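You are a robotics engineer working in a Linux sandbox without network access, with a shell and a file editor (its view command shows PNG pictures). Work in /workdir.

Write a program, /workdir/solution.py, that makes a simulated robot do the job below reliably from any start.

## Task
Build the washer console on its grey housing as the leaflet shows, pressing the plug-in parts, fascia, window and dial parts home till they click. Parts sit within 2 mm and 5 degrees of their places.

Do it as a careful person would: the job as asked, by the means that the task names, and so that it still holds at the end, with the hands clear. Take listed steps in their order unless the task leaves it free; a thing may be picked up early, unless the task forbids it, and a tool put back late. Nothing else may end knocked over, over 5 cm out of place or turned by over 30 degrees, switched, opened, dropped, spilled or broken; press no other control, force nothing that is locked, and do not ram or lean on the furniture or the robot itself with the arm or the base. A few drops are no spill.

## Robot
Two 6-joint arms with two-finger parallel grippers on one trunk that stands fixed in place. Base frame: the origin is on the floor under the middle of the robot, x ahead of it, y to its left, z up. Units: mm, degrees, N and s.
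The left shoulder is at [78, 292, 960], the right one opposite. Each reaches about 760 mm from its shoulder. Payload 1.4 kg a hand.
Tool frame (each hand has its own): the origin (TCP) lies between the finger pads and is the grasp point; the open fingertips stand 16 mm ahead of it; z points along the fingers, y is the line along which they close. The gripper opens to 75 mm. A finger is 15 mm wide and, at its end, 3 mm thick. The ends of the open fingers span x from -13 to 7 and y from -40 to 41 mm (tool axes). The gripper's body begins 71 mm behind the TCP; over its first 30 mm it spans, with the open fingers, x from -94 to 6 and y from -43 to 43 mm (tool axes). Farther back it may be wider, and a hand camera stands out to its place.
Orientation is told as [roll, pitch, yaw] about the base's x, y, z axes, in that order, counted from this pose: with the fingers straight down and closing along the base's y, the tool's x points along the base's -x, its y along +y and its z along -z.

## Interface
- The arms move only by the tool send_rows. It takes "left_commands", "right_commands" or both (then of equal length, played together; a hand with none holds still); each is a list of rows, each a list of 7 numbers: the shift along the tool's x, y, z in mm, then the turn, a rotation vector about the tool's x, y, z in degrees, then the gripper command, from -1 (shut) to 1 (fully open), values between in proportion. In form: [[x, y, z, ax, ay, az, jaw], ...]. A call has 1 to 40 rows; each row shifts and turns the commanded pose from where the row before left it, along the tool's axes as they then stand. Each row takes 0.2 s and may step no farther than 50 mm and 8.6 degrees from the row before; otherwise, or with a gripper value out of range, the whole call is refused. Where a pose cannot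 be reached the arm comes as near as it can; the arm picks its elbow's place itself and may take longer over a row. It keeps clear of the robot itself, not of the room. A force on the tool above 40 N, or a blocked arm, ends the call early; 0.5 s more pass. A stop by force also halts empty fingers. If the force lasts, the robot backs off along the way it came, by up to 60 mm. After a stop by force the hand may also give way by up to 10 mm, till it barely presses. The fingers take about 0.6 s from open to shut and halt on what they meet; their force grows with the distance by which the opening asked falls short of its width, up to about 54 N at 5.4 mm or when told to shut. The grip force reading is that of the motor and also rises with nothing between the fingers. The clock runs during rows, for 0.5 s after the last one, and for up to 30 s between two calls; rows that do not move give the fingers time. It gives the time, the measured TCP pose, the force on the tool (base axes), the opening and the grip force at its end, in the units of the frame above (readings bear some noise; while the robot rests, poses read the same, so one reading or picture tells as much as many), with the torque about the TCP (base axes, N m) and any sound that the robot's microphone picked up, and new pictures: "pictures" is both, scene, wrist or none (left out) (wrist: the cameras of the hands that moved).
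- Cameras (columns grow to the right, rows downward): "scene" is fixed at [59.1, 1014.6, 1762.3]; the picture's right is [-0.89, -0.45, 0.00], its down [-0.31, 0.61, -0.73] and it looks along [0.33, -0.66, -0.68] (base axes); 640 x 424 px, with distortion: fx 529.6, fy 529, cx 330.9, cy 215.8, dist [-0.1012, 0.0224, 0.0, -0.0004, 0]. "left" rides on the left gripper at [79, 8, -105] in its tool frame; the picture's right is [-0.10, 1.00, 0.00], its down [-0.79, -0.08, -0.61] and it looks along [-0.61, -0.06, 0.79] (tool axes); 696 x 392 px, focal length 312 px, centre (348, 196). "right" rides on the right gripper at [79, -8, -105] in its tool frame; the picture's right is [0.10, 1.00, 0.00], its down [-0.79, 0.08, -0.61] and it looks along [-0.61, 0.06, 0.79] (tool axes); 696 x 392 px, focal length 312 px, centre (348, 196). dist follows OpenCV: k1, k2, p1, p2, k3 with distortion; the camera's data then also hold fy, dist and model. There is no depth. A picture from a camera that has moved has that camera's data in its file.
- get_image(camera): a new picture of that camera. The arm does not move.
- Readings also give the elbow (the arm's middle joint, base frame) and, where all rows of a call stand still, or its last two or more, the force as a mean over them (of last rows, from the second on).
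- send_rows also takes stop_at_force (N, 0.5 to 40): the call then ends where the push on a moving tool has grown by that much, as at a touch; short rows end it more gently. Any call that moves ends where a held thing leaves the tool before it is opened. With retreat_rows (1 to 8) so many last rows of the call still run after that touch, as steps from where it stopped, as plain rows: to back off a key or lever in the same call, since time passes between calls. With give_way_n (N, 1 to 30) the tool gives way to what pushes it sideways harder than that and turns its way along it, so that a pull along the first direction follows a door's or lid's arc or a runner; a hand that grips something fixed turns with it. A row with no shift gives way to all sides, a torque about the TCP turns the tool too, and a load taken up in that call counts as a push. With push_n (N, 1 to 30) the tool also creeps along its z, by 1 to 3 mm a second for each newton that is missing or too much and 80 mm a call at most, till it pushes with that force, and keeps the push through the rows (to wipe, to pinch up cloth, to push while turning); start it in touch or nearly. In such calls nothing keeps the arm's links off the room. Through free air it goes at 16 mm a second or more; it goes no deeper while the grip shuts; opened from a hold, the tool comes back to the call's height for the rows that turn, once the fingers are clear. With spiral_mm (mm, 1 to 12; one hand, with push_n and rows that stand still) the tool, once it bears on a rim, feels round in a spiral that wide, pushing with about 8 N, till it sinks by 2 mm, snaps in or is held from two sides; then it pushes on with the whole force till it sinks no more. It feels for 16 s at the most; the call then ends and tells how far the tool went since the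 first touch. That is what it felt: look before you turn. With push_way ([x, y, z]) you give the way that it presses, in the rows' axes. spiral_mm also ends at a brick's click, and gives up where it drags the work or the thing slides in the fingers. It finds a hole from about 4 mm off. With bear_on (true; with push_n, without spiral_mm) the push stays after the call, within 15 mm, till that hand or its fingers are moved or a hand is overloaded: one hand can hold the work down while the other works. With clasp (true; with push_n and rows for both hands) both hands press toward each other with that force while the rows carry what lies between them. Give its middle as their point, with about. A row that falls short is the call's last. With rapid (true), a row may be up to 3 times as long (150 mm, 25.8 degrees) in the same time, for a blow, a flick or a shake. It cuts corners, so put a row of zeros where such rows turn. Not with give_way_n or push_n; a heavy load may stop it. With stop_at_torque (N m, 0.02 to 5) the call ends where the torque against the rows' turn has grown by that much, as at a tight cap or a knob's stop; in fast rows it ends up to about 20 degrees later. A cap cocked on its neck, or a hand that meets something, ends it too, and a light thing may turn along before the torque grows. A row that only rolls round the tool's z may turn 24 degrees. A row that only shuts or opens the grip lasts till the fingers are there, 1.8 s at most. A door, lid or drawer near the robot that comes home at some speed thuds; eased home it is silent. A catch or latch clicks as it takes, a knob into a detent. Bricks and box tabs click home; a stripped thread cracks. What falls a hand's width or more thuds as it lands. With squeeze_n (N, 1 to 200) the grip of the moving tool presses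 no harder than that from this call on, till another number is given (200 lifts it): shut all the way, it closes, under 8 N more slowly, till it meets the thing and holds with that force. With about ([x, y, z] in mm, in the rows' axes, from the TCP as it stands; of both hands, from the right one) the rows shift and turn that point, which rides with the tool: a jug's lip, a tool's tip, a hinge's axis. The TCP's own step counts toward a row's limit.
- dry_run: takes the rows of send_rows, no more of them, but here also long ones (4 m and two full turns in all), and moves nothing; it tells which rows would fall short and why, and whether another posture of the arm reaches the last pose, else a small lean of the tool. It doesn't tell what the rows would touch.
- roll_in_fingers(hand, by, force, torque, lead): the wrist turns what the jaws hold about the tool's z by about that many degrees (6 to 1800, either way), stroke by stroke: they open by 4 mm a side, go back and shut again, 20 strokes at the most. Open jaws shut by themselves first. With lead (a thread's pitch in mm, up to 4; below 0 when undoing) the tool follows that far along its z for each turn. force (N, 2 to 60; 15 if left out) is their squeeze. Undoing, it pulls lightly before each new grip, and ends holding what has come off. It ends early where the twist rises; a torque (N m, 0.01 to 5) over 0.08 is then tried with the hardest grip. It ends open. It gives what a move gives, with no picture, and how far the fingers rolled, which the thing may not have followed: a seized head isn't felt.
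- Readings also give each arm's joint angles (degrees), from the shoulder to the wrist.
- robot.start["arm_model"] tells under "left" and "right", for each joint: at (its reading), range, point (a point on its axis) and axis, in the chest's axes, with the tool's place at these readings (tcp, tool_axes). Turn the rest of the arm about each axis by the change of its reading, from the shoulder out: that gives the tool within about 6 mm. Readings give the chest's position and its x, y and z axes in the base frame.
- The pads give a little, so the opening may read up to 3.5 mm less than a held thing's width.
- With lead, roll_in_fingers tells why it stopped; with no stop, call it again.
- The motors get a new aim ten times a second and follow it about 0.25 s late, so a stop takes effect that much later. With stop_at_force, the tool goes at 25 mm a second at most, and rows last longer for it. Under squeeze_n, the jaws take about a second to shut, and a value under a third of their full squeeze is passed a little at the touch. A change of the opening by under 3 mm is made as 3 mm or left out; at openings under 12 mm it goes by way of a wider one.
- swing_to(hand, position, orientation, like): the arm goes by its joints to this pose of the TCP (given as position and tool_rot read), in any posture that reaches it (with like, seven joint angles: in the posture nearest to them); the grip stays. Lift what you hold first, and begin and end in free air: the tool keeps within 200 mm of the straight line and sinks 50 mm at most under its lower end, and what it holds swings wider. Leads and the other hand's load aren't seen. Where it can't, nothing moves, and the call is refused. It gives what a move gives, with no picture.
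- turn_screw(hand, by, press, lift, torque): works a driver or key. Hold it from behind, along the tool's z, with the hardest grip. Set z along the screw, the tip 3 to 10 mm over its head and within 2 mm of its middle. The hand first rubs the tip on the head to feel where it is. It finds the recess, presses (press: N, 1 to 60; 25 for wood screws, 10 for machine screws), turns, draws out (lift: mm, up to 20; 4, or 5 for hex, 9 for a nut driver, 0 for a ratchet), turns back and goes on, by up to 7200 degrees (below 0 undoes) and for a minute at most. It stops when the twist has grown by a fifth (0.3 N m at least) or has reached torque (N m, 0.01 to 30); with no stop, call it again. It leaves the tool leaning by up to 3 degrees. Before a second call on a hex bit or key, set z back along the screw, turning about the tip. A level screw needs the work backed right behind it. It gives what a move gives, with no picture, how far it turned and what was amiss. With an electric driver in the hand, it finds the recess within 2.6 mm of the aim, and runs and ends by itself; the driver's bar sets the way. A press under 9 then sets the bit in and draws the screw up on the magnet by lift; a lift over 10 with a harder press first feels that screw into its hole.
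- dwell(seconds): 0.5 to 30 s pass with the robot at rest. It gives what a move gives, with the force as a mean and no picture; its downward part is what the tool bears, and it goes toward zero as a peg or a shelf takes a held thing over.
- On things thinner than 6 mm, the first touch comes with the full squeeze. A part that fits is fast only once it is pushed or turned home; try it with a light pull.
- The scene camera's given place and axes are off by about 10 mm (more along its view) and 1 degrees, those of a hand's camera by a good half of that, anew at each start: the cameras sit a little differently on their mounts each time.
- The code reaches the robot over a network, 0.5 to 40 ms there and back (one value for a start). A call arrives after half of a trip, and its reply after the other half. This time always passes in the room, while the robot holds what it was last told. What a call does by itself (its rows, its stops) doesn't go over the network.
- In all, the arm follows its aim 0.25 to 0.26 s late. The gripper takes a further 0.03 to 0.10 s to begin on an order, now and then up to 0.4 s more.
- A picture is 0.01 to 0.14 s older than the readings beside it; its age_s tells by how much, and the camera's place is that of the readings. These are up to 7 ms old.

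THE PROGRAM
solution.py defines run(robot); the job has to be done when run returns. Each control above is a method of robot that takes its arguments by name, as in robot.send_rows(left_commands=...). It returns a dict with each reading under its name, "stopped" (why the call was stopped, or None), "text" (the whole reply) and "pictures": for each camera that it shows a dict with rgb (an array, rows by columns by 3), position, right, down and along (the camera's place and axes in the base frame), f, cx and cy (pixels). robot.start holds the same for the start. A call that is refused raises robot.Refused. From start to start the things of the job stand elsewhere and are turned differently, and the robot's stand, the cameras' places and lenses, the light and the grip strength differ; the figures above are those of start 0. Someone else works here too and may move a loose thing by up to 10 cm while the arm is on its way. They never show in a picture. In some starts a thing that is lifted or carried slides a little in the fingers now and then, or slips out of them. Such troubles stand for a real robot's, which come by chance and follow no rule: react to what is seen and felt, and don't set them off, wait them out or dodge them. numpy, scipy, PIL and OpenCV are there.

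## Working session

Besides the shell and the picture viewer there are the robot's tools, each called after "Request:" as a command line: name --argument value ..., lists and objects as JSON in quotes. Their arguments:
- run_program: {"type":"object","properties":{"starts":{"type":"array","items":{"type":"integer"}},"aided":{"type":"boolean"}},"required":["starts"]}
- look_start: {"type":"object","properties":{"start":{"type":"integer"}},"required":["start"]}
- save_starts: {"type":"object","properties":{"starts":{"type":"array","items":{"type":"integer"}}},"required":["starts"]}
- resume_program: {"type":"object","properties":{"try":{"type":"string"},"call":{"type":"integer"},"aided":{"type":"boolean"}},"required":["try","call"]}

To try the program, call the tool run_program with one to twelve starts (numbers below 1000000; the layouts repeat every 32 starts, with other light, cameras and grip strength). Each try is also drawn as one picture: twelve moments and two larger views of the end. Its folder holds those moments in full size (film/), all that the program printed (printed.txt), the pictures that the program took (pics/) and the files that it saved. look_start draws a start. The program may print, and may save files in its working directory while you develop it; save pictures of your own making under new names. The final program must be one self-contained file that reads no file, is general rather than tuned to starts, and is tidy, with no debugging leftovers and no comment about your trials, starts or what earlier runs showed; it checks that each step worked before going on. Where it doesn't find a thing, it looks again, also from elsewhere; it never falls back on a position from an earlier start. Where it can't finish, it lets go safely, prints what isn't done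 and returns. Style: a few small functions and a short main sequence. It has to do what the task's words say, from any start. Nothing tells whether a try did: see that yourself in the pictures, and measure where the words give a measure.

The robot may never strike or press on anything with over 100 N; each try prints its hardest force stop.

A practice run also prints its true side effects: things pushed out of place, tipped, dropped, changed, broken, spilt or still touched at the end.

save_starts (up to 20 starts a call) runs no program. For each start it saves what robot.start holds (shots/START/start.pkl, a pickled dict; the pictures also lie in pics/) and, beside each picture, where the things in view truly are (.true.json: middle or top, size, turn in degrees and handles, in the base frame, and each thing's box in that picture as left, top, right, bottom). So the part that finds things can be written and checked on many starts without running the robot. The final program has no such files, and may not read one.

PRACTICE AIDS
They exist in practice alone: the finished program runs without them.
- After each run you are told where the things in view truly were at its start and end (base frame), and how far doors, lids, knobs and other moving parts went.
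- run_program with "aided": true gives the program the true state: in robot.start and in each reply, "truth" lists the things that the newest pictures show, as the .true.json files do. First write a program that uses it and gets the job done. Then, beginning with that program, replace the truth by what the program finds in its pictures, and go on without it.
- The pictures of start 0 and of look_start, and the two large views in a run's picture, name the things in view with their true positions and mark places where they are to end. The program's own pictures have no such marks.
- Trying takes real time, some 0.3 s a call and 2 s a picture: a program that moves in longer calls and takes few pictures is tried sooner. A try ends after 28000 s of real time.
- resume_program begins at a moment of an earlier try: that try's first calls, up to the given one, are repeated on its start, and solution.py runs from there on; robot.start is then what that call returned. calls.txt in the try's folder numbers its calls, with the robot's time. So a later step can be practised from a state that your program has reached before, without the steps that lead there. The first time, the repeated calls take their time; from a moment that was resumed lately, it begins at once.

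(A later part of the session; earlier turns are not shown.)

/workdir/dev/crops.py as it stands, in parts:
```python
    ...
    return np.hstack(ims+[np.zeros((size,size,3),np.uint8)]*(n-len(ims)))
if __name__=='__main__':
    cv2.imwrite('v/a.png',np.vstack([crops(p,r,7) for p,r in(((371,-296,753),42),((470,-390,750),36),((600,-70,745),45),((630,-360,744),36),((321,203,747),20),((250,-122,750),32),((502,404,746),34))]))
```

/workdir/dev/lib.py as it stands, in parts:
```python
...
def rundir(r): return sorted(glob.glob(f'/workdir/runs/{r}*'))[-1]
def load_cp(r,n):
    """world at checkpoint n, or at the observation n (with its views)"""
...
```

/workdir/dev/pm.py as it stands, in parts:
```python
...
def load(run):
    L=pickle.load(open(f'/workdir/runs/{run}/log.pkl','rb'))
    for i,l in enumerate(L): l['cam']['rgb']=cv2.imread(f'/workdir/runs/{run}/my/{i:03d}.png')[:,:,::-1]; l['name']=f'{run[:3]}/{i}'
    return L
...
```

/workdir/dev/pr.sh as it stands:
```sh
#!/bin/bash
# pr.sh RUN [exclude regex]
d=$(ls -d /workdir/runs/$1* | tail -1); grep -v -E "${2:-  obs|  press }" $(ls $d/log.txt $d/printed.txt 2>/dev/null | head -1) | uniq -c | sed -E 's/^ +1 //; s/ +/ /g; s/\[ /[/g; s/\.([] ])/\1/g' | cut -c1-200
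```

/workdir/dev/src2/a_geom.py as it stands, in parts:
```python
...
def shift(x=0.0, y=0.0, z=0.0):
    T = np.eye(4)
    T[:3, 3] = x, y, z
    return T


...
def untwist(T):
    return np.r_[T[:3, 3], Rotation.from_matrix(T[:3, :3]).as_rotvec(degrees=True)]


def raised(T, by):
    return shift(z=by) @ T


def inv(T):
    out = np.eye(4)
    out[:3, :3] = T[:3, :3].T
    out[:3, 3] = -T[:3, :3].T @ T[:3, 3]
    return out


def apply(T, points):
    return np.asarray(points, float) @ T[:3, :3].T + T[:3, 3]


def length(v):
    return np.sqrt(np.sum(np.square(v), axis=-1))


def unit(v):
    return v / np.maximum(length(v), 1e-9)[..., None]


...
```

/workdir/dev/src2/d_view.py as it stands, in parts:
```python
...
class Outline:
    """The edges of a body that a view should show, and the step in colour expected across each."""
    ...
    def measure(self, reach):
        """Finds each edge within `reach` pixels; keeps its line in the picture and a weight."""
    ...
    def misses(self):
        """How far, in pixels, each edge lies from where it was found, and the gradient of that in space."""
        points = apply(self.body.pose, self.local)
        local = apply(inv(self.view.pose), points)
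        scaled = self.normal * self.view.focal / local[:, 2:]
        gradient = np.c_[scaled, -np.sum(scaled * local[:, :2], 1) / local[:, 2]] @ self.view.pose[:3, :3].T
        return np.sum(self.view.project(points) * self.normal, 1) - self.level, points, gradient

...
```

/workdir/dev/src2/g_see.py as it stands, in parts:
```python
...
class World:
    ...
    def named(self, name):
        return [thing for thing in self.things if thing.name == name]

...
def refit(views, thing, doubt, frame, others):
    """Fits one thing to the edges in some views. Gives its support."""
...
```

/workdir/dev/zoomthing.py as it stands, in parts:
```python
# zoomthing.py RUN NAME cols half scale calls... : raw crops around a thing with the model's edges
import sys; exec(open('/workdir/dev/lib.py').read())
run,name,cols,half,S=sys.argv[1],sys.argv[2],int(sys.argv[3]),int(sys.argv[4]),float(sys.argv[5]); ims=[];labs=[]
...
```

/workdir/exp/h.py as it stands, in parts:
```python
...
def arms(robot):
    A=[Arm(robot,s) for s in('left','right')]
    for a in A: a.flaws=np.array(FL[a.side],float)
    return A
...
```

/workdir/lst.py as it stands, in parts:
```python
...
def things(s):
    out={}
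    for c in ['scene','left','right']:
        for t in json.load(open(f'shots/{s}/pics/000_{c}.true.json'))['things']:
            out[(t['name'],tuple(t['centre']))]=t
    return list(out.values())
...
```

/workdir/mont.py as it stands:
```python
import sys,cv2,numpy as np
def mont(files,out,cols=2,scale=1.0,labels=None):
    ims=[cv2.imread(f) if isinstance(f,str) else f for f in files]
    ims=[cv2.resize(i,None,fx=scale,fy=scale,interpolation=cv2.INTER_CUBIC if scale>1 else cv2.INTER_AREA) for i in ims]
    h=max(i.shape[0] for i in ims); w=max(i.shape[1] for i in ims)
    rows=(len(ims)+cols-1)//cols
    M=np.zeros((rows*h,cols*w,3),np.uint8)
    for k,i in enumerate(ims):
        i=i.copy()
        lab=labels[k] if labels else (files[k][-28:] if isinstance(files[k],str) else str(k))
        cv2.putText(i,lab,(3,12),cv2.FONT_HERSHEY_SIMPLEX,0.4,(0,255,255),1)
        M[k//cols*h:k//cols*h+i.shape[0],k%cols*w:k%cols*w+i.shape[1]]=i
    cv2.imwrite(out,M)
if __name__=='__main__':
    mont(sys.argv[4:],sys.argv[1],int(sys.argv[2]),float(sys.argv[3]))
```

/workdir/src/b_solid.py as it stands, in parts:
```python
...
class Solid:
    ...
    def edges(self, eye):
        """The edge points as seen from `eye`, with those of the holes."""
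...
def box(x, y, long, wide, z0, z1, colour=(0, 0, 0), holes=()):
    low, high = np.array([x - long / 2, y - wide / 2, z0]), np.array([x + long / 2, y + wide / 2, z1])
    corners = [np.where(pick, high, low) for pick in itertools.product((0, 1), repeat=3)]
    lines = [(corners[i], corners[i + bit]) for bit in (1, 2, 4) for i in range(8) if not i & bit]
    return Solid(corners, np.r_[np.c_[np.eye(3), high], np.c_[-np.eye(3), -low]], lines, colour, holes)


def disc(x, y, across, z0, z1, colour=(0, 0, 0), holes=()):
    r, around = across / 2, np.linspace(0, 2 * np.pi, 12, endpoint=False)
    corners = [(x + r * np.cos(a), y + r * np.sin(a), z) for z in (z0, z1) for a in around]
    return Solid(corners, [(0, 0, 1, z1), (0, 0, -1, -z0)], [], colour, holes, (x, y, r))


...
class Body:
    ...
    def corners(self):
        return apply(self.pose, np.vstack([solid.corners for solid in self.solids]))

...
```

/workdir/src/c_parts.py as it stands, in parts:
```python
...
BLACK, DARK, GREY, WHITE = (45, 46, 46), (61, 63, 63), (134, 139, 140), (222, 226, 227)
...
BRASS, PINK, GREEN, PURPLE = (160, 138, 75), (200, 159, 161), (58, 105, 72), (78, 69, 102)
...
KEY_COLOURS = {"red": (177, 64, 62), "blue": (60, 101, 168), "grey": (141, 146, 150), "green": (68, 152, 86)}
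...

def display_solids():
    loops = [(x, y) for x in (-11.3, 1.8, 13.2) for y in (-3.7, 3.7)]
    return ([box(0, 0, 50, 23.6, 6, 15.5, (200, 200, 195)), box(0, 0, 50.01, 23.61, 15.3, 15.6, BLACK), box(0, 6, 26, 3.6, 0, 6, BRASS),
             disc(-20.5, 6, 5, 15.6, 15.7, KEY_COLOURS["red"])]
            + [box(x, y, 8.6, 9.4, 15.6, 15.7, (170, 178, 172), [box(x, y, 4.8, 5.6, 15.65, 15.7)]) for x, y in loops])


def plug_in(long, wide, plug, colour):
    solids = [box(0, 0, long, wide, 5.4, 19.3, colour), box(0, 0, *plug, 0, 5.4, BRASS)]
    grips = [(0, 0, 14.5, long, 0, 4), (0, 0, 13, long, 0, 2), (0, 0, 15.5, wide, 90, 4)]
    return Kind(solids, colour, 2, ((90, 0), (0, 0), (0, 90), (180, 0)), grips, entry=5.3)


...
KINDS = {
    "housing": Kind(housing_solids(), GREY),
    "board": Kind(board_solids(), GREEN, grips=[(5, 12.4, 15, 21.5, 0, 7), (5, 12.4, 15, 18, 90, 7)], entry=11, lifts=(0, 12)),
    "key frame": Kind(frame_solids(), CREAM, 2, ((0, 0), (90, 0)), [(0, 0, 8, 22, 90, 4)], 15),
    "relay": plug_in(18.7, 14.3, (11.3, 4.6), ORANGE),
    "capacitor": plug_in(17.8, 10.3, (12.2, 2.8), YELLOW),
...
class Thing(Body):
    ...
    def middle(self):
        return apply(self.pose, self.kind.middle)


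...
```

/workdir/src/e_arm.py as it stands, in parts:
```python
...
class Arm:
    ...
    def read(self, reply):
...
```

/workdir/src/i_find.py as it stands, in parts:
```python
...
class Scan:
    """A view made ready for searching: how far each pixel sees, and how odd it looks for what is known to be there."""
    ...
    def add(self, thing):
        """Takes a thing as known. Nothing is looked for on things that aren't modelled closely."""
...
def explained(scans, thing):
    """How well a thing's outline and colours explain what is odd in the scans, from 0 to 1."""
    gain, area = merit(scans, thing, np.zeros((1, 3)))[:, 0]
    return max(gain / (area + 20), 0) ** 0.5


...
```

View /workdir/v/a.png

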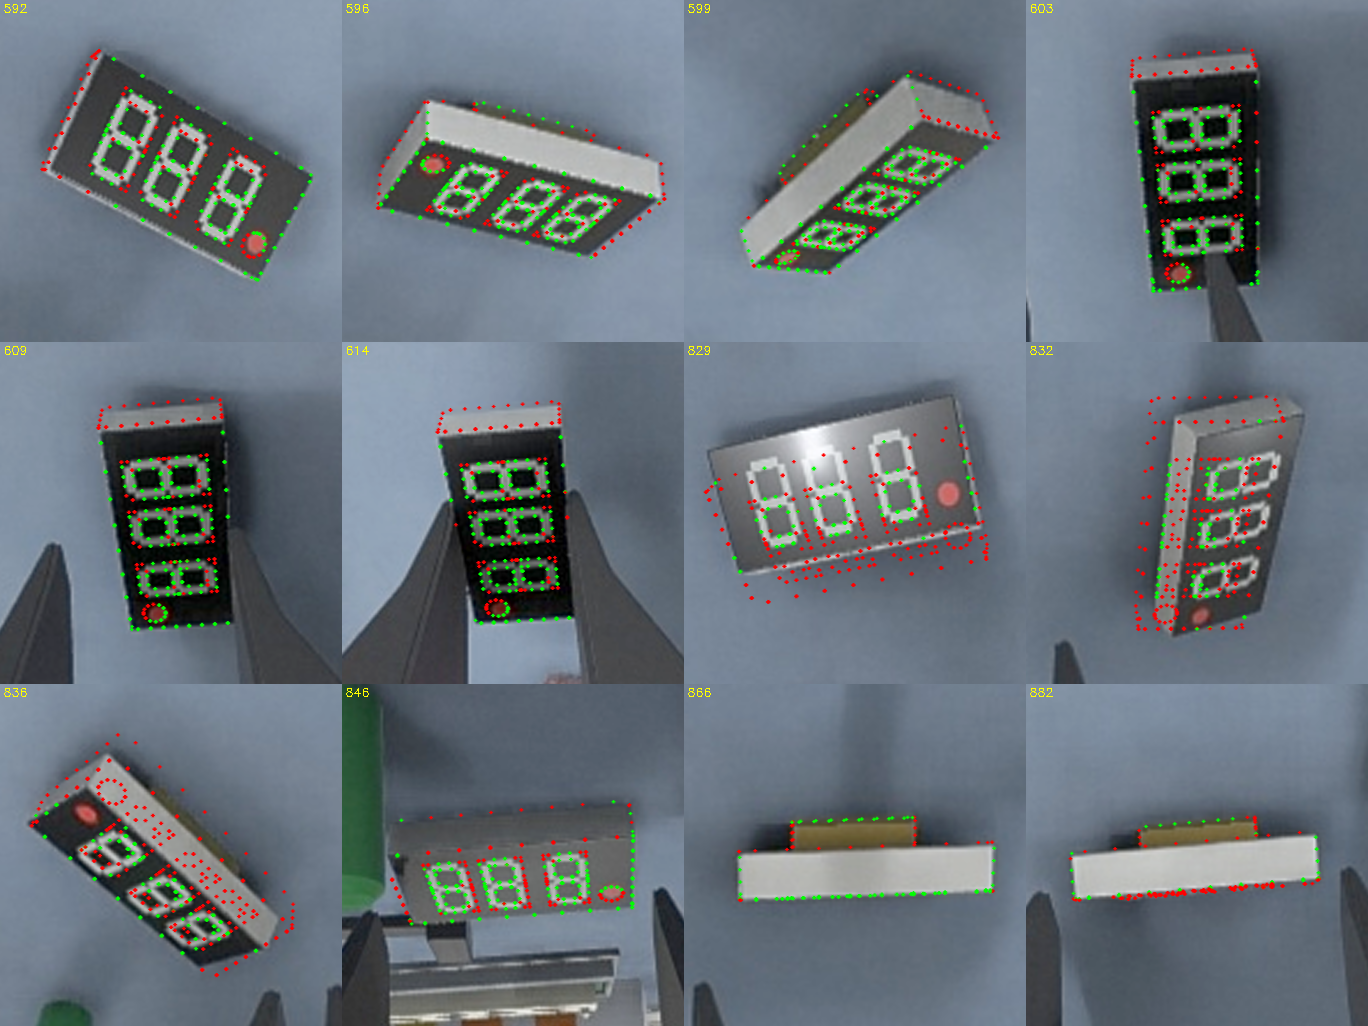

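```bash
cd /workdir; cat > dev/refine.py <<'E'
# refine.py NAME [max views]: per-face corrections of a model from the recorded observations
import sys; exec(open('/workdir/dev/lib.py').read())
def prims(solids):
    for s in solids:
        yield s
        yield from prims(s.holes)
def own_edges(s,eye):
    h,s.holes=s.holes,(); e=s.edges(eye); s.holes=h; return e
def collect(name,most,far):
    out=[]
    for d in sorted(glob.glob('/workdir/runs/0[3-9]*')):
        if d.split('/')[-1]<'037': continue
        for f in sorted(glob.glob(d+'/my/*.pkl')):
            st=pickle.load(open(f,'rb'))
            for i,(side,pic,pose,width) in enumerate(st['views']):
                for k,(n,p,h) in enumerate(st['things']):
                    if n==name:
                        loc=apply(inv(pose)@p,KINDS[n].middle)
                        if 60<loc[2] and length(loc)<far and abs(loc[0]/loc[2])<.95 and abs(loc[1]/loc[2])<.5:
                            out.append((d.split('/')[-1],int(f[-8:-4]),side,k,unit(apply(inv(p),pose[:3,3])-KINDS[n].middle),any(a['held']==k for a in st['arms']),h is not None))
    rng=np.random.default_rng(0); rng.shuffle(out); chosen=[]
    for th in (0.35,0.2,0.1,0.03):
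        for o in out:
            if len(chosen)<most and all(length(o[4]-c[4])>th or o[5]!=c[5] for c in chosen): chosen.append(o)
    return chosen
def refine(name,most=40,least=0.3,built=True):
    kind=KINDS[name]; P=list(prims(kind.solids)); n=6*len(P); H=np.eye(n)/1.0**2; g=np.zeros(n); sups=[]
    for run,call,side,k,_,held,hosted in collect(name,most,170+kind.radius):
        if hosted and not built: continue
        w=load_cp(run,call); v=w.arms[side=='right'].view; t=w.things[k]; others=[b for b in w.things if b is not t and not b.kind.rough]
        start=t.pose.copy(); s=refit([v],t,np.r_[.7,.7,.7,np.full(3,30/kind.radius)],shift(*t.middle()),others)
        if s<least: continue
        sups.append(s); o=Outline(v,t,others); o.measure(3); miss,pts,grad=o.misses(); eye=apply(inv(t.pose),v.pose[:3,3]); gl=grad@t.pose[:3,:3]; J=np.zeros((len(miss),n))
        for i,p in enumerate(P):
            E=own_edges(p,eye); on=(length(o.local[:,None]-E[:,:3])<1e-6).any(1); L=o.local[on]; lo,hi=p.corners.min(0),p.corners.max(0)
            if p.disc:
                rad=unit(L[:,:2]-p.disc[:2]); J[on,6*i:6*i+2]=gl[on,:2]; J[on,6*i+2]=np.sum(gl[on,:2]*rad,1)/2
                J[on,6*i+4]=gl[on,2]*(abs(L[:,2]-lo[2])<1e-6); J[on,6*i+5]=gl[on,2]*(abs(L[:,2]-hi[2])<1e-6)
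            else:
                for a in range(3): J[on,6*i+2*a]=gl[on,a]*(abs(L[:,a]-lo[a])<1e-6); J[on,6*i+2*a+1]=gl[on,a]*(abs(L[:,a]-hi[a])<1e-6)
        Jp=np.c_[grad,np.radians(np.cross(pts-t.middle(),grad))]; W=o.weight/(1+(miss/2.5)**2)**2/1.2**2
        A=Jp.T@(Jp*W[:,None])+np.diag(np.r_[[.6]*3,[30/kind.radius]*3]**-2.); B=J.T@(Jp*W[:,None])
        H+=J.T@(J*W[:,None])-B@np.linalg.solve(A,B.T); g+=J.T@(W*miss)-B@np.linalg.solve(A,Jp.T@(W*miss))
    d=-np.linalg.solve(H,g).reshape(-1,6); sd=np.sqrt(1/np.diag(H)).reshape(-1,6)
    print(name,len(sups),'views, support',np.round(np.mean(sups),3))
    for p,e,s in zip(P,d,sd):
        lo,hi=p.corners.min(0),p.corners.max(0); f=lambda a,b,c:f'{a:7.1f}{b:+5.1f}' if c<.2 else f'{a:7.1f}  .  '
        if s.min()<.2: print('  disc' if p.disc else '  box ',*([f(p.disc[0],e[0],s[0]),f(p.disc[1],e[1],s[1]),'|',f(2*p.disc[2],e[2],s[2])] if p.disc else [f(lo[0],e[0],s[0]),f(hi[0],e[1],s[1]),'|',f(lo[1],e[2],s[2]),f(hi[1],e[3],s[3])]),'|',f(lo[2],e[4],s[4]),f(hi[2],e[5],s[5]))
if __name__=='__main__':
    for name in sys.argv[1:]: refine(name)
E
export OMP_NUM_THREADS=1; time python3 dev/refine.py display; python3 - <<'E'
import json,glob
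S={}
for f in glob.glob('/workdir/shots/*/pics/*scene*.true.json'):
    d=json.load(open(f))
    for t in (d if isinstance(d,list) else d.get('things',d.get('truth',[]))): S.setdefault(t['name'],set()).add(tuple(t.get('size',())))
for k,v in S.items(): print(k,sorted(v)[:4])
E
```

```text
display 34 views, support 0.572
  box    -25.0 -0.1    25.0 -0.6 |   -11.8 +0.0    11.8 -0.0 |     6.0 +0.4    15.5 -0.1
  box    -25.0 -0.0    25.0 -0.7 |   -11.8 -0.0    11.8 -0.0 |    15.3 +0.1    15.6 -0.2
  box    -13.0  .      13.0  .   |     4.2  .       7.8  .   |     0.0 +0.0     6.0  .  
  disc   -20.5 -0.3     6.0 -0.7 |     5.0 -0.9 |    15.6 +0.1    15.7 -0.0
  box    -15.6 +0.2    -7.0 -0.4 |    -8.4 +0.3     1.0 +0.1 |    15.6 +0.0    15.7 -0.0
  box    -13.7 -0.0    -8.9 -0.2 |    -6.5 +0.4    -0.9 -0.1 |    15.7 +0.0    15.7 -0.0
  box    -15.6 +0.2    -7.0 -0.4 |    -1.0 +0.0     8.4 -0.2 |    15.6 +0.1    15.7 +0.0
  box    -13.7 -0.0    -8.9 -0.2 |     0.9 +0.2     6.5 -0.3 |    15.7 +0.0    15.7 -0.0
  box     -2.5 +0.5     6.1 -0.1 |    -8.4 +0.3     1.0 +0.1 |    15.6 +0.1    15.7 -0.0
  box     -0.6 +0.2     4.2 +0.1 |    -6.5 +0.4    -0.9 -0.1 |    15.7 +0.0    15.7 -0.0
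  box     -2.5 +0.5     6.1 -0.1 |    -1.0 +0.0     8.4 -0.3 |    15.6 +0.1    15.7 -0.0
  box     -0.6 +0.2     4.2 +0.1 |     0.9 +0.2     6.5 -0.3 |    15.7 +0.0    15.7 -0.0
  box      8.9 +0.5    17.5 -0.1 |    -8.4 +0.3     1.0 +0.1 |    15.6 +0.0    15.7 -0.0
  box     10.8 +0.3    15.6 +0.2 |    -6.5 +0.4    -0.9 -0.1 |    15.7 +0.0    15.7 -0.0
  box      8.9 +0.5    17.5 -0.1 |    -1.0 +0.0     8.4 -0.2 |    15.6 +0.1    15.7 -0.0
  box     10.8 +0.3    15.6 +0.2 |     0.9 +0.2     6.5 -0.2 |    15.7 +0.0    15.7 -0.0
console housing [(294.0, 60.0, 18.0)]
circuit board [(281.0, 47.0, 22.0)]
key frame [(147.0, 22.0, 12.0)]
red push key [(14.0, 14.0, 30.0)]
blue push key [(14.0, 14.0, 30.0)]
grey push key [(14.0, 14.0, 30.0)]
green push key [(14.0, 14.0, 30.0)]
light ring [(42.0, 40.0, 22.0)]
console fascia [(294.0, 60.0, 33.0)]
relay [(19.0, 15.0, 20.0)]
film capacitor [(18.0, 11.0, 20.0)]
buzzer [(14.0, 14.0, 16.0)]
time display [(50.0, 24.0, 16.0)]
selector rotor [(25.0, 25.0, 44.0)]
real	0m4.742s
user	0m3.866s
sys	0m0.397s
```

```bash
cd /workdir; export OMP_NUM_THREADS=1; python3 - <<'E'
exec(open('dev/ed.py').read())
E
cat dev/ed.py; sed -i 's/if c<.2 else/if c<.33 else/; s/if s.min()<.2:/if s.min()<.33:/' dev/refine.py
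python3 - <<'E'
import re
p='/workdir/src/c_parts.py'; s=open(p).read()
a=s.index('def display_solids'); b=s.index('def plug_in')
s=s[:a]+'''def display_solids():
    loops = [(x, y) for x in (-11.1, 2.35, 13.8) for y in (-3.55, 3.55)]
    return ([box(0, 0, 49.6, 23.6, 6.3, 15.5, (200, 200, 195)), box(0, 0, 49.61, 23.61, 15.4, 15.6, BLACK),
             box(0, 6, 25, 3.6, 0, 6.3, BRASS), disc(-20.5, 5.3, 4.1, 15.6, 15.7, KEY_COLOURS["red"])]
            + [box(x, y, 8, 9.1, 15.6, 15.7, (170, 178, 172), [box(x, y, 4.7, 5.1, 15.65, 15.7)]) for x, y in loops])


'''+s[b:]
open(p,'w').write(s)
E
python3 dev/refine.py display relay capacitor buzzer rotor "light ring" "key frame" "grey key" "red key" window bezel knob cap
```

```text
def sub(f,a,b,n=1):
    f='/workdir/src/'+f+'.py' if '/' not in f else f
    s=open(f).read(); assert a in s,(f,a); open(f,'w').write(s.replace(a,b) if n==0 else s.replace(a,b,n))
def cut(f,a,b,new):
    """replace from the start of a up to (not including) b"""
    f='/workdir/src/'+f+'.py' if '/' not in f else f
    s=open(f).read(); i=s.index(a); j=len(s) if b is None else s.index(b,i+1); open(f,'w').write(s[:i]+new+s[j:])
display 31 views, support 0.652
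  box    -24.8 -0.0    24.8 -0.2 |   -11.8 +0.0    11.8 -0.1 |     6.3 +0.2    15.5 -0.0
  box    -24.8 +0.0    24.8 -0.2 |   -11.8 +0.0    11.8 -0.2 |    15.4 +0.0    15.6 -0.1
  box    -12.5 -0.2    12.5 -0.0 |     4.2  .       7.8 -0.3 |     0.0 -0.1     6.3 +0.2
  disc   -20.5 +0.0     5.3 -0.1 |     4.1 -0.1 |    15.6 +0.1    15.7 -0.0
  box    -15.1 +0.1    -7.1 -0.0 |    -8.1 +0.1     1.0 +0.1 |    15.6 +0.1    15.7 -0.0
  box    -13.4 +0.1    -8.8 +0.0 |    -6.1 +0.1    -1.0 -0.0 |    15.7 +0.0    15.7 -0.0
  box    -15.1 +0.1    -7.1 +0.0 |    -1.0 +0.0     8.1 -0.0 |    15.6 +0.1    15.7 -0.0
  box    -13.4 +0.1    -8.8 -0.0 |     1.0 +0.2     6.1 +0.0 |    15.7 +0.0    15.7 -0.0
  box     -1.6 +0.1     6.3 +0.0 |    -8.1 +0.1     1.0 +0.1 |    15.6 +0.0    15.7 -0.0
  box      0.0 +0.0     4.7 +0.0 |    -6.1 +0.1    -1.0 +0.0 |    15.7 -0.0    15.7 -0.1
  box     -1.6 +0.0     6.3 +0.1 |    -1.0 +0.1     8.1 -0.0 |    15.6 +0.1    15.7 -0.0
  box      0.0 +0.1     4.7 +0.0 |     1.0 +0.2     6.1 +0.1 |    15.7 -0.0    15.7 -0.1
  box      9.8 +0.1    17.8 -0.0 |    -8.1 +0.1     1.0 +0.1 |    15.6 +0.0    15.7 -0.1
  box     11.5 +0.1    16.2 +0.0 |    -6.1 +0.1    -1.0 +0.0 |    15.7 -0.0    15.7 -0.1
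  box      9.8 +0.1    17.8 +0.0 |    -1.0 +0.1     8.1 -0.0 |    15.6 +0.0    15.7 -0.0
  box     11.5 +0.1    16.2 +0.0 |     1.0 +0.2     6.1 +0.1 |    15.7 -0.0    15.7 -0.1
relay 38 views, support 0.579
  box     -9.3 -0.0     9.3 -0.0 |    -7.2 -0.2     7.2 +0.1 |     5.4 +0.1    19.3 -0.1
  box     -5.7 +0.2     5.7 -0.1 |    -2.3 +0.2     2.3 -0.3 |     0.0 +0.2     5.4 +0.1
capacitor 35 views, support 0.559
  box     -8.9 +0.0     8.9 -0.0 |    -5.2 -0.1     5.2 +0.2 |     5.4 +0.0    19.3 -0.1
  box     -6.1 +0.1     6.1 +0.0 |    -1.4 +0.1     1.4 -0.2 |     0.0 +0.0     5.4 +0.2
buzzer 25 views, support 0.435
  disc     0.0 +0.0     0.0 +0.0 |    13.8 -0.0 |     5.5 -0.4    15.3 +0.1
  disc     0.0 +0.1     0.0  .   |     6.6 -0.1 |     0.0 -0.1     5.5  .  
rotor 29 views, support 0.431
  disc     0.0 +0.0     0.0 +0.1 |    25.0 -0.3 |     5.5 -0.0    16.3 -0.2
  disc     0.0 -0.0     0.0 +0.0 |    11.0 +0.0 |     0.0 -0.0     5.5 -0.0
  disc     0.0 -0.0     0.0 -0.0 |    13.7 -0.0 |    16.3 +0.5    33.0 +0.2
  disc     0.0 -0.1     0.0 -0.1 |     9.0 -0.8 |    33.0 -0.1    42.4 +0.2
light ring 29 views, support 0.496
  disc     0.0 -0.0     0.0 -0.0 |    41.0 +0.2 |     0.0 +0.0    21.6 +0.3
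  disc     0.0 -0.0     0.0 -0.0 |    25.6 +0.2 |     0.0 +0.1    21.6 -0.2
key frame 38 views, support 0.69
  box    -73.6 +0.1    73.6 -0.0 |   -11.2 +0.1    11.2 -0.1 |     0.0 -0.0    11.5 -0.0
  disc   -52.5 -0.0     0.0 -0.0 |    14.4 +0.2 |     0.0  .      11.5 +0.0
  disc   -31.5 -0.0     0.0 +0.0 |    14.4 +0.2 |     0.0  .      11.5 -0.0
  disc   -10.5 +0.0     0.0 +0.0 |    14.4 +0.2 |     0.0  .      11.5 +0.0
  disc    10.5 +0.0     0.0 +0.0 |    14.4 +0.2 |     0.0  .      11.5 +0.0
  disc    31.5 +0.0     0.0 -0.0 |    14.4 +0.2 |     0.0  .      11.5 +0.0
  disc    52.5 +0.0     0.0 -0.0 |    14.4 +0.2 |     0.0  .      11.5 +0.0
  disc   -68.0 -0.0     0.0 -0.0 |     5.0 -0.2 |     0.0  .      11.5 +0.1
  disc    68.0 -0.0     0.0 +0.0 |     5.0 -0.2 |     0.0  .      11.5 +0.1
grey key 33 views, support 0.485
  disc     0.0 +0.0     0.0 +0.0 |    13.5 +0.2 |     0.0 -0.0    28.4 +0.2
red key 37 views, support 0.57
  disc     0.0 +0.0     0.0 +0.0 |    13.5 +0.1 |     0.0 +0.1    28.4 +0.0
window 40 views, support 0.533
  box    -28.9 +0.1    28.9 -0.0 |   -16.6 -0.1    16.6 +0.1 |     3.6 +0.1     8.3 +0.1
  box    -26.1 -0.1    26.1 +0.1 |   -13.8 -0.1    13.8 +0.3 |     0.0 +0.5     3.6 -0.4
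bezel 36 views, support 0.459
  disc     0.0 +0.2     0.0 -0.1 |    44.0 -0.2 |     5.3 -0.5     9.3 -0.0
  disc     0.0 -0.0     0.0 +0.0 |    24.2 +0.1 |     5.3  .       9.3 +0.2
  disc     0.0 +0.2     0.0 -0.1 |    44.0 -0.3 |     9.3 -0.0     9.5 -0.2
  disc     0.0 -0.1     0.0 +0.1 |    24.2 +0.5 |     9.3 +0.2     9.5 +0.2
  disc     0.0 +0.1     0.0 -0.0 |    30.0 -0.1 |     0.0  .       5.3 +0.6
  disc     0.0 -0.0     0.0 -0.0 |    24.2 +0.1 |     0.0 -0.2     5.3  .  
knob 10 views, support 0.569
  disc     0.0 -0.1     0.0 +0.0 |    33.6 +0.0 |     0.0  .      18.0 +0.1
  disc     0.0 +0.1     0.0 +0.0 |    22.4 -0.2 |    13.3 +0.2    18.0 -0.2
cap 9 views, support 0.503
  disc     0.0 +0.0     0.0 -0.0 |    29.0 +0.3 |     3.8  .       8.3 +0.0
```

```bash
cd /workdir; export OMP_NUM_THREADS=1; python3 dev/refine.py housing board fascia; python3 - <<'E'
import json,glob
S={}
for f in glob.glob('/workdir/shots/*/pics/*.true.json'):
    d=json.load(open(f))
    for t in (d if isinstance(d,list) else d.get('things',d.get('truth',[]))): S.setdefault(t['name'],set()).add(tuple(t.get('size',())))
for k,v in list(S.items())[10:]: print(k,sorted(v)[:4])
E
```

```text
housing 38 views, support 0.54
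  box   -147.0 +0.2   147.0 -0.2 |   -30.0 +0.1    30.0 -0.2 |     0.0 -0.4     3.3 -0.6
  box   -144.2 +0.0   144.2 -0.1 |   -27.1 +0.1    27.1 -0.1 |     3.3 +0.0    11.0 +0.1
  box   -141.0 -0.0   141.0 +0.2 |   -24.0 -0.1    24.0 +0.2 |     3.3  .      11.0 +0.3
  disc    79.0 +0.1    16.0 +0.1 |     4.7 +0.2 |     3.3  .      16.0 +0.1
  box   -137.1  .    -132.9  .   |   -24.0  .      24.0  .   |     3.3  .       8.0 -0.1
  box    -87.0  .     -83.0  .   |   -24.0  .      24.0 +0.2 |     3.3  .       8.0 +0.1
  box    -37.0  .     -33.0  .   |   -24.0  .      24.0 +0.3 |     3.3  .       8.0  .  
  box     17.9  .      22.1  .   |   -24.0 +0.1    24.0 +0.2 |     3.3  .       8.0 +0.1
  box     58.0  .      62.0  .   |   -24.0  .      24.0 +0.2 |     3.3  .       8.0 +0.1
  box    132.9  .     137.1  .   |   -24.0 +0.3    24.0  .   |     3.3  .       8.0 +0.1
board 31 views, support 0.478
  box   -140.5 +0.2   140.5 -0.1 |   -23.5 -0.0    23.5 +0.1 |     0.0 -0.4     1.6 -0.3
  disc    79.0 -0.0    16.0 -0.1 |     5.4 +0.1 |     0.0 -0.4     1.6 -0.3
  disc  -116.0 -0.0   -11.5 -0.1 |     8.7 +0.2 |     1.6 +0.1     3.4 +0.1
  disc   -95.0 +0.0   -11.5 -0.2 |     8.7 +0.2 |     1.6 +0.1     3.4 +0.1
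  disc   -74.0 +0.0   -11.5 -0.1 |     8.7 +0.2 |     1.6 +0.1     3.4 +0.1
  disc   -53.0 -0.0   -11.5 -0.1 |     8.7 +0.1 |     1.6 +0.1     3.4 +0.2
  disc   -32.0 +0.0   -11.5 -0.1 |     8.7 +0.1 |     1.6 +0.0     3.4 +0.1
  disc   -11.0 +0.0   -11.5 -0.1 |     8.7 +0.2 |     1.6 +0.0     3.4 +0.1
  disc  -131.5 -0.0   -11.5 -0.1 |     4.2 -0.2 |     1.6 +0.0    16.2 +0.1
  disc     4.5 -0.0   -11.5 -0.2 |     4.2 -0.1 |     1.6  .      16.2 +0.3
  box   -126.5 +0.1  -109.5 -0.0 |     6.3 +0.0    18.0 +0.2 |     1.6 -0.1     6.8 +0.2
  box   -124.0 +0.3  -112.0 -0.2 |     8.9 +0.2    15.4 +0.1 |     1.6 -0.0     6.8 -0.2
  box    -92.5 +0.0   -75.5 -0.0 |     6.3 +0.0    18.0 +0.2 |     1.6 -0.2     6.8 +0.2
  box    -90.0 +0.2   -78.0 -0.2 |     8.9 +0.1    15.4 +0.1 |     1.6 -0.1     6.8 -0.2
  box    -61.0 +0.1   -43.0 -0.0 |     7.2 +0.1    17.2 +0.2 |     1.6 -0.0     6.8 +0.3
  box    -58.6 +0.0   -45.4 -0.1 |    10.0 +0.0    14.3 +0.2 |     1.6 -0.1     6.8 -0.2
  disc   -25.0 -0.1    12.2 +0.2 |    13.0 +0.7 |     1.6 +0.0     6.8 +0.2
  disc   -25.0 -0.1    12.2 +0.2 |     6.9 +0.3 |     1.6 -0.1     6.8 -0.2
  box     30.5 -0.1    61.5 +0.1 |     1.0 +0.2    11.0 -0.3 |     1.6 -0.2    13.6 +0.3
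  box     32.2 +0.2    59.8 -0.0 |     3.9 -0.1     8.2 -0.2 |     1.6 -0.7    13.6 +0.1
  disc   110.0 +0.1     0.0 -0.0 |    24.7 +0.1 |     1.6 +0.0     6.6 +0.2
  disc   110.0 -0.1     0.0 -0.0 |    11.8 +0.0 |     1.6 +0.3     6.6 +0.1
  box     -5.8 +0.0    15.8 -0.0 |     3.4 +0.0    21.4 -0.1 |     1.6 +0.2    21.0 -0.1
  box     -1.8 +0.0    11.8 -0.0 |     3.2 +0.1    21.6 -0.1 |     1.6  .      21.2 -0.1
fascia 38 views, support 0.631
  box   -147.2 +0.1   147.2 -0.1 |   -30.1 +0.0    30.1 -0.1 |     0.0 -1.0    32.2 +0.1
  disc  -116.0 -0.0   -11.5 -0.0 |    15.1 +0.3 |    29.0 +0.2    32.2 +0.1
  disc   -95.0 +0.0   -11.5 -0.0 |    15.1 +0.4 |    29.0 +0.1    32.2 +0.1
  disc   -74.0 +0.0   -11.5 -0.0 |    15.1 +0.4 |    29.0  .      32.2 +0.1
  disc   -53.0 +0.0   -11.5 -0.0 |    15.1 +0.3 |    29.0  .      32.2 +0.1
  disc   -32.0 -0.0   -11.5 -0.0 |    15.1 +0.3 |    29.0  .      32.2 +0.1
  disc   -11.0 +0.0   -11.5 -0.0 |    15.1 +0.3 |    29.0  .      32.2 +0.1
  disc   110.0 +0.0     0.0 +0.0 |    31.4 +0.2 |    29.0  .      32.2 +0.1
  box     20.2 -0.1    71.8 +0.1 |   -13.8 -0.1    13.8 +0.0 |    29.0  .      32.2 +0.1
  box   -144.5  .     144.5  .   |   -27.5 +0.0    27.5 +0.3 |     0.0  .      29.0 -0.0
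film capacitor [(18.0, 11.0, 20.0)]
buzzer [(14.0, 14.0, 16.0)]
time display [(50.0, 24.0, 16.0)]
selector rotor [(25.0, 25.0, 44.0)]
```

```bash
cd /workdir; cat dev/lay.py; ls dev; grep -h "misfit is_seated\|CHECKPOINT DONE" runs/03[78]*/log.txt | awk '/is_seated/{s=$0} /DONE/{if(s)print $4,$5,s; s=""}' | sed -E 's/ +/ /g' | sort | cut -c1-110 | grep -v " key [0-9]" | head -40
```

```text
exec(open('/workdir/dev/lib.py').read()); import lst; os.chdir('/workdir')
def layout(n):
    w=World(Fake(n)); w.bare[:]=False; w.bare[cell_of(np.array([185,-560]))[0]:cell_of(np.array([850,0]))[0],cell_of(np.array([0,-560]))[1]:cell_of(np.array([0,560]))[1]]=True
    for t in lst.things(n):
        k=NAMES.get(t['name'],t['name'].replace(' push','').replace('plug-in parts holder','plug tray'))
        if k in KINDS and not any(x.name==k and length(x.middle()-t['centre'])<3 for x in w.things):
            x=Thing(k,shift(*t['centre'])@turn(2,t['yaw'])@turn(0,t['tilt'] if not KINDS[k].large else 0)@shift(*-KINDS[k].middle)); x.pose=standing(x) if k not in('board','window') else x.pose; w.things.append(x)
    return w
armfit.py
back.py
bfit.py
bfit2.py
big0.pkl
big12.pkl
big18.pkl
big3.pkl
big31.pkl
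big5.pkl
big7.pkl
big8.pkl
build.sh
cal1.py
cams0.pkl
cams12.pkl
cams18.pkl
cams3.pkl
cams31.pkl
cams5.pkl
cams7.pkl
cams8.pkl
colours.py
crop.py
crops.py
ed.py
ffit.py
fl1.pkl
gt0.pkl
gt12.pkl
gt18.pkl
gt3.pkl
gt31.pkl
gt5.pkl
gt7.pkl
gt8.pkl
harness.py
lay.py
lib.py
ob1.pkl
ob2.pkl
ortho.py
par.pkl
pm.py
poses0.pkl
poses1.pkl
pr.sh
refine.py
shape.py
show.py
small.py
small2.py
src0
src1
src2
th0.pkl
th12.pkl
th18.pkl
th3.pkl
th31.pkl
th5.pkl
th7.pkl
th8.pkl
trace.py
zoomthing.py
board cpu 102 misfit is_seated [ 0.2 -0.1] [ 0.2 0. -0.1 -0.1 0. 0. ]
board cpu 103 misfit is_seated [0.6 0.2] [-0.3 0.4 -0.1 -0.2 0.1 0. ]
board cpu 104 misfit is_seated [ 0.7 -0.1] [-0.3 0.5 -0.2 -0. 0.1 -0.1]
board cpu 104 misfit is_seated [0.4 0.3] [-0.3 0. 0.1 -0.1 0. -0. ]
board cpu 104 misfit is_seated [0.6 0.1] [-0.4 0.1 -0.1 -0.2 0. 0.1]
board cpu 110 misfit is_seated [ 0.4 -0.1] [-0.4 -0.1 -0.2 -0.2 -0. 0. ]
board cpu 112 misfit is_seated [0.5 0.1] [-0.1 0.2 -0.1 -0.1 0. -0.1]
key frame 157 misfit is_seated [0.3 0.2] [-0.3 0. 0.1 -0.1 0.1 -0. ]
key frame 164 misfit is_seated [0.2 0.1] [-0.2 0. 0.1 -0. 0.1 -0. ]
key frame 165 misfit is_seated [ 0.6 -0. ] [-0.1 0.6 -0.1 -0. 0. 0. ]
key frame 190 misfit is_seated [ 0.4 -0.1] [-0.3 0.1 -0.3 0. 0.1 0.1]
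key frame 212 misfit is_seated [ 0.3 -0. ] [-0.3 -0. -0.1 -0.1 0.1 0. ]
key frame 275 misfit is_seated [0.4 0. ] [-0.3 0.3 -0.1 0.1 0.1 -0. ]
light ring 1055 misfit is_seated [1.4 0.8] [ 1. 1. 0.2 1.4 -1.1 -0. ]
light ring 1076 misfit is_seated [0.8 0. ] [ 0.5 0.6 -0.1 0.4 -0.3 -0. ]
light ring 694 misfit is_seated [1. 0.8] [-0.7 0.7 0.4 1.1 0.4 -0. ]
light ring 736 misfit is_seated [0.7 0.5] [ 0.4 -0.5 0.2 -0.3 -0.8 0. ]
light ring 751 misfit is_seated [0.7 0.2] [-0.2 0.6 -0.1 0.2 -0.6 0. ]
light ring 829 misfit is_seated [1.1 0.1] [ 0.5 0.9 -0.2 0.8 -0.2 -0. ]
```

```bash
cd /workdir; sed -n 355,366p runs/038_start101/calls.txt | cut -c1-260; export OMP_NUM_THREADS=1; python3 - <<'E'
exec(open('/workdir/dev/lib.py').read())
for n in (346,350,354,357,360,363):
    w=load_cp('038_start101',n); a=w.arms[0]; print(n,a.q,a.reply['left_joint angles'] if hasattr(a,'reply') else '',a.told[:3,3],a.aim[:3,3],a.flaws if n==363 else '')
E
```

```text
355 733.6 s send_rows
356 734.3 s send_rows
357 735.0 s send_rows
358 738.7 s send_rows
359 739.4 s send_rows
360 740.1 s send_rows
361 747.1 s send_rows
362 747.9 s send_rows
363 748.6 s send_rows
364 750.9 s send_rows
365 752.4 s send_rows
366 753.7 s send_rows
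346 [ 21.57  74.2   31.65  68.24  78.2  110.84]  [558.3  23.2 797.1] [557.83  23.56 795.65] 
350 [ 21.51  73.83  33.37  67.68  78.44 110.52]  [555.   25.7 792. ] [555.33  25.51 792.  ] 
354 [ 21.36  73.58  33.44  67.79  78.79 110.47]  [556.1  27.9 793.5] [556.14  27.61 793.22] 
357 [ 21.43  75.82  30.93  67.33  78.73 110.41]  [560.9  25.  785.3] [556.38  27.56 774.94] 
360 [ 21.49  75.91  26.81  71.88  79.61 110.43]  [560.1  27.3 801.2] [557.82  27.83 796.2 ] 
363 [ 21.73  81.56  18.02  75.92  79.5  110.4 ]  [559.6  24.6 789.1] [560.01  24.65 791.53] [ 0.31 -0.18 -0.08  1.57  0.71 -0.47 -0.09 -0.24 -0.11 -0.3   0.19]
```

```bash
cd /workdir; export OMP_NUM_THREADS=1; cat > /tmp/t1.py <<'E'
exec(open('/workdir/dev/lib.py').read())
for run,name,calls,place in (('038_start96','window',(1582,1586,1589),(46,0,28.6)),('038_start103','bezel',(1416,1420,1423),(110,0,27))):
    V=[load_cp(run,c).view for c in calls]; w=load_cp(run,calls[-1]); t=w.named(name)[0]; known=[x for x in w.things if x is not t]; seat=w.named('fascia')[0].pose@shift(*place)
    print(name,untwist(inv(seat)@t.pose)); scans=[Scan(v,known) for v in V]
    for z in (0,3,6):
        t.pose=raised(seat,z); e=refit(V,t,np.r_[2,2,2,3,3,3],shift(*t.middle()),known); print('  ',z,round(e,2),round(explained(scans,t),2),untwist(inv(seat)@t.pose))
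    t.pose=seat
E
python3 /tmp/t1.py; python3 dev/zoomthing.py 038_start96 window 3 50 4 1582 1586 1589; cp v/a.png v/b.png;  python3 dev/zoomthing.py 038_start103 bezel 3 50 4 1416 1420 1423; python3 mont.py v/a.png 1 1 v/b.png v/a.png
```

```text
window [-3.06 -1.73  5.41  0.71  0.08  0.26]
   0 0.6 0.34 [-1.23 -0.32  2.87  0.1  -0.02 -0.08]
   3 0.58 0.34 [-1.11 -0.    3.26  1.71  0.31  0.03]
   6 0.57 0.34 [-1.12 -0.2   3.25 -0.41  0.31 -0.27]
bezel [   5.05   -4.15    8.63    1.04    0.2  -147.38]
   0 0.54 0.22 [ 1.27 -0.64  5.43 -1.33 -0.75 -0.5 ]
   3 0.54 0.23 [ 1.27 -0.64  5.43 -1.28 -0.77 -0.45]
   6 0.54 0.23 [ 1.28 -0.64  5.47 -1.29 -0.69  0.25]
```

View /workdir/v/a.png

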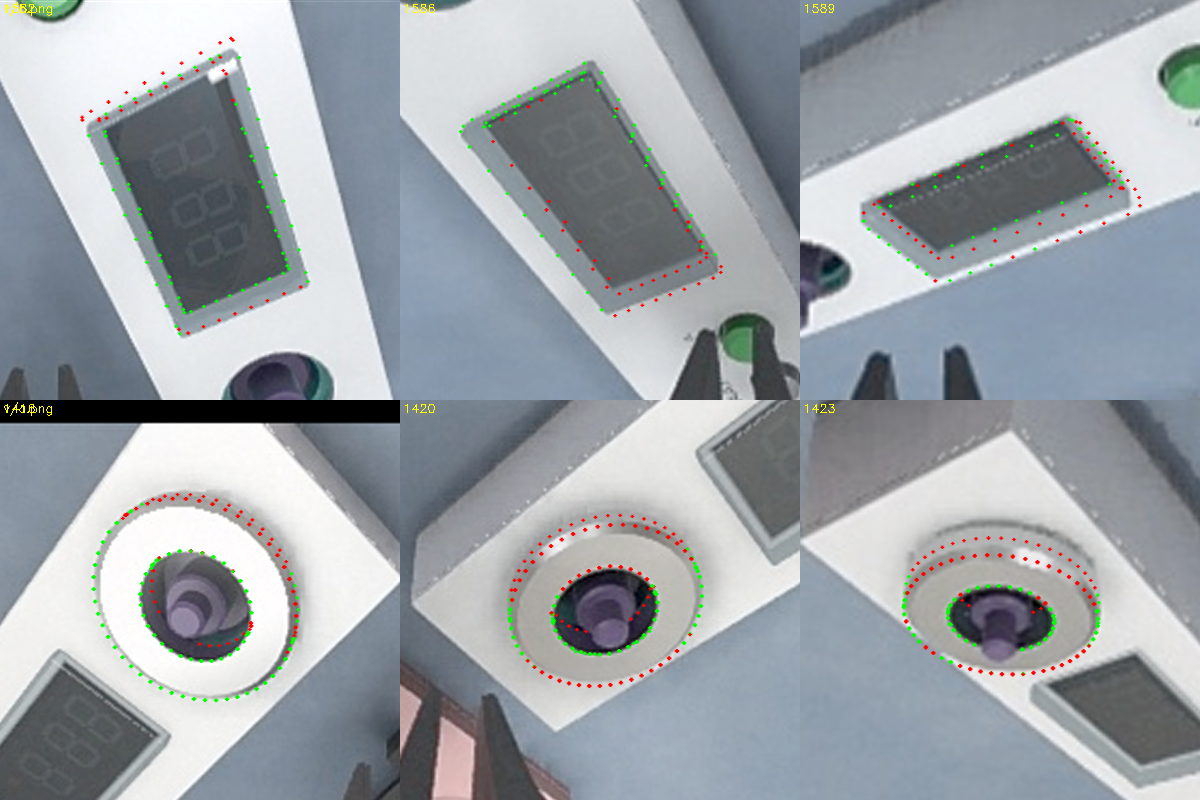

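```bash
cd /workdir; export OMP_NUM_THREADS=1; cat > /tmp/t1.py <<'E'
exec(open('/workdir/dev/lib.py').read())
for run in ('037_start66','037_start70','038_start103','038_start96'):
    d=rundir(run); calls=sorted(int(f[-8:-4]) for f in glob.glob(d+'/my/*.pkl')); R={}
    for c in calls[len(calls)//3::2]:
        st=pickle.load(open(f'{d}/my/{c:04d}.pkl','rb')); T=st['things']
        for n,p,h in T:
            if h is not None: R.setdefault(n if 'key' not in n or 'frame' in n else 'key',[]).append(untwist(inv(T[h][1])@p)[:3]*[1 if n not in('relay',) and ('key' not in n or 'frame' in n) else 0,1,1])
    print(run,*[f'{n} {np.median(v[len(v)//2:],0).round(1)}' for n,v in R.items()],sep='; ')
E
python3 /tmp/t1.py; for r in 037_start66 037_start70 038_start103; do dev/pr.sh $r "XXX" | awk '/DONE fascia/{f=1} f' | grep "MOVE\|is_in_mouth \[[0-9]\.\|misfit fit_in\| press \|PRESS\|snap\|DONE" | cut -c1-100 | head -48; done
```

```text
037_start66; board [-0.1  0.7  8.2]; key frame [-63.7 -11.3   1.5]; relay [ 0.  12.3  1.8]; capacitor [-52.   12.3   1.8]; buzzer [-25.2  12.4   2.2]; display [46.6  0.7  7.9]; rotor [109.7   0.2   2.1]; light ring [110.6   0.5   1.7]; key [  0.  -11.2   4.2]; fascia [-0.1  0.3  3.9]; window [46.2 -0.  29.5]; bezel [111.   -0.3  27.9]; knob [-0.  -0.  33.8]
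037_start70; board [-0.3  0.1  8. ]; key frame [-63.2 -11.5   1.5]; capacitor [-51.5  12.8   2.2]; relay [ 0.  12.6  2.2]; buzzer [-24.9  13.    2.5]; display [46.4  0.7  8.2]; rotor [110.1   0.8   2.2]; light ring [110.7   1.1   2.1]; key [  0.  -11.3   4.3]; fascia [-0.   0.1  3.7]; window [45.9 -0.2 29.7]
038_start103; board [0.1 0.4 8.4]; key frame [-63.1 -11.4   1.8]; relay [ 0.  12.9  1.5]; capacitor [-52.1  12.5   1.6]; buzzer [-25.1  12.3   2.4]; display [46.4 -0.   7.7]; rotor [110.   -0.4   2.2]; light ring [110.3   0.5   1.7]; key [  0.  -11.2   4.2]; fascia [ 0.1 -0.4  4.3]; window [46.3  0.1 29.9]
038_start96; board [0.  0.4 8.1]; key frame [-63.7 -11.5   1.6]; capacitor [-51.7  12.7   1.7]; relay [ 0.  12.8  1.7]; buzzer [-25.4  12.6   2.3]; display [46.3  0.1  7.9]; rotor [110.   -0.1   2.4]; light ring [109.8   0.9   1.8]; key [  0.  -11.2   4.3]; fascia [0.3 0.  4. ]
1069 CHECKPOINT DONE fascia cpu 402 real 1410 mem 633
1078 MOVE window right w 34 final leans 0 0
1106 misfit fit_in [0.3 2.2] [-0.1 -0 2.1 0.1 -0.2 0.3]
1108 press 8 [-0.1 0.2 2.1] [-0.8 -0.8 0.6]
1109 press 14 [-1 1.5 0.4] [-0.1 0.2 7.7]
1110 press 19 [-1.7 1.6 -1.3] [-0.3 0.9 13 ]
1111 press 24 [-2.1 1.6 -2.6] [1.2 -0.4 17.9]
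1112 # snap 
1113 PRESS True
1116 CHECKPOINT DONE window cpu 416 real 1469 mem 633
1125 MOVE bezel right w 45 final leans 2 0
1164 misfit fit_in [0.4 4.3] [-0.2 0.4 4 -1 -0.7 0.3]
1166 press 8 [0.8 -0.4 3.9] [0.5 -0.2 4.5]
1167 press 14 [-0.3 -1.1 1.4] [0.9 -0.6 11 ]
1168 press 19 [-1.2 -1.9 0.1] [2 -0.7 14 ]
1169 press 24 [-1.5 -2.4 -1.2] [2 0.9 18.4]
1170 press 28 [-5 -2.1 -3.2] [2.1 0.7 21.7]
1171 press 31 [-5.3 -2.7 -4.1] [3.4 1.6 25 ]
1172 # snap 
1173 PRESS True
1176 CHECKPOINT DONE bezel cpu 433 real 1545 mem 633
1195 MOVE knob right w 34 final leans 1 1
1224 misfit fit_in [1.4 2.6] [0.8 -1.2 2.2 -1.3 -0.4 -0.1]
1226 press 8 [0.8 -0.4 2.1] [-0.2 -0.2 1.7]
1227 press 14 [-0.6 0.5 0.3] [-0.7 0.3 7.8]
1228 press 19 [-1.6 0.8 -0.9] [-0.5 -0.7 12.5]
1229 # snap 
1230 PRESS True
1233 CHECKPOINT DONE knob cpu 448 real 1615 mem 633
1243 MOVE cap right w 29 final leans 0 1
1274 misfit fit_in [0.3 2.4] [-0.2 0.2 2.4 0.4 -0.1 -0.3]
1276 press 8 [-0.2 0 2.4] [-0.1 0.7 1.9]
1277 press 14 [-1.4 1.2 0.3] [-0.5 -0.5 8 ]
1278 press 19 [-1.7 1.7 -1 ] [-0.3 0.8 13.8]
1279 press 24 [-2.6 1.8 -2.2] [-0.4 -0.4 16.9]
1280 # snap 
1281 PRESS True
1284 CHECKPOINT DONE cap cpu 464 real 1675 mem 633
1036 CHECKPOINT DONE fascia cpu 396 real 1385 mem 622
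1045 MOVE window right w 34 final leans 0 0
1072 misfit fit_in [0.2 2.5] [0 0.2 2.4 -0.1 0.3 0 ]
1074 press 8 [0.2 -0.1 2.4] [-0.9 -0.6 2.9]
1075 press 14 [-0.1 0 1.1] [-0.5 -0.7 7.7]
1076 press 19 [-0.9 0.4 -0 ] [-0.9 -0.1 13.8]
1077 # snap 
1078 PRESS True
1081 CHECKPOINT DONE window cpu 409 real 1439 mem 622
1090 MOVE bezel right w 45 final leans 3 0
1177 CHECKPOINT DONE fascia cpu 434 real 1426 mem 639
1189 MOVE window right w 34 via [392 -72] tilt 0 leans 0 0
1225 MOVE window left w 58 final leans 10 10
1270 misfit is_in_mouth [0.9 2.7] [-0.1 0.6 2.2 1.5 0.4 0.5]
1272 press 8 [0 -0 2.1] [-0.1 -0.2 0.9]
1273 press 14 [-0.8 -0.3 0.3] [-3.2 1.2 7.5]
1274 press 19 [-0.5 0.2 -1.2] [-0.7 0.3 14.4]
1275 # snap 
1276 PRESS True
1279 CHECKPOINT DONE window cpu 467 real 1549 mem 639
1289 MOVE bezel left w 45 final leans 13 15
1328 MOVE bezel left w 45 final leans 10 10
1364 misfit is_in_mouth [1.2 4.8] [-0.6 -1.1 4.5 -0.7 0.6 -0.2]
1366 press 8 [0.9 0.3 4.4] [-0.5 0.5 2.9]
1367 press 14 [-1 -1.2 1.8] [-0.7 1 8.1]
1368 press 19 [-1.8 -1.2 0.1] [-1.6 1.2 13.5]
1369 press 24 [-1.9 -1.9 -1.1] [-2 1 18.5]
1370 press 28 [-1 -4.1 -1.9] [-6.4 5.1 23.9]
1371 press 31 [-1.1 -5 -2.8] [-5 3.2 27.6]
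1373 PRESS False
1373 misfit fit_in [2 5.4] [-1.8 0.7 5.2 -0.1 0.7 -0.2]
1397 misfit is_in_mouth [1.6 6.1] [-0.7 -1.4 5.4 -2.6 -0.1 0.1]
1399 press 8 [0.9 -0.2 5.1] [0.6 -0.7 1.8]
1400 press 14 [-0.8 -1.4 2.5] [-0.9 0.8 8.3]
1401 press 19 [-1.8 -1.3 1.1] [-2.8 2.1 14 ]
1402 press 24 [-1.8 -1.8 -0.5] [-1 1.1 19.5]
1403 press 28 [-1.2 -3.8 -1.1] [-6.4 4.7 24.4]
1404 press 31 [-1.3 -4.3 -1.9] [-4.1 2.4 27.3]
1406 PRESS False
```

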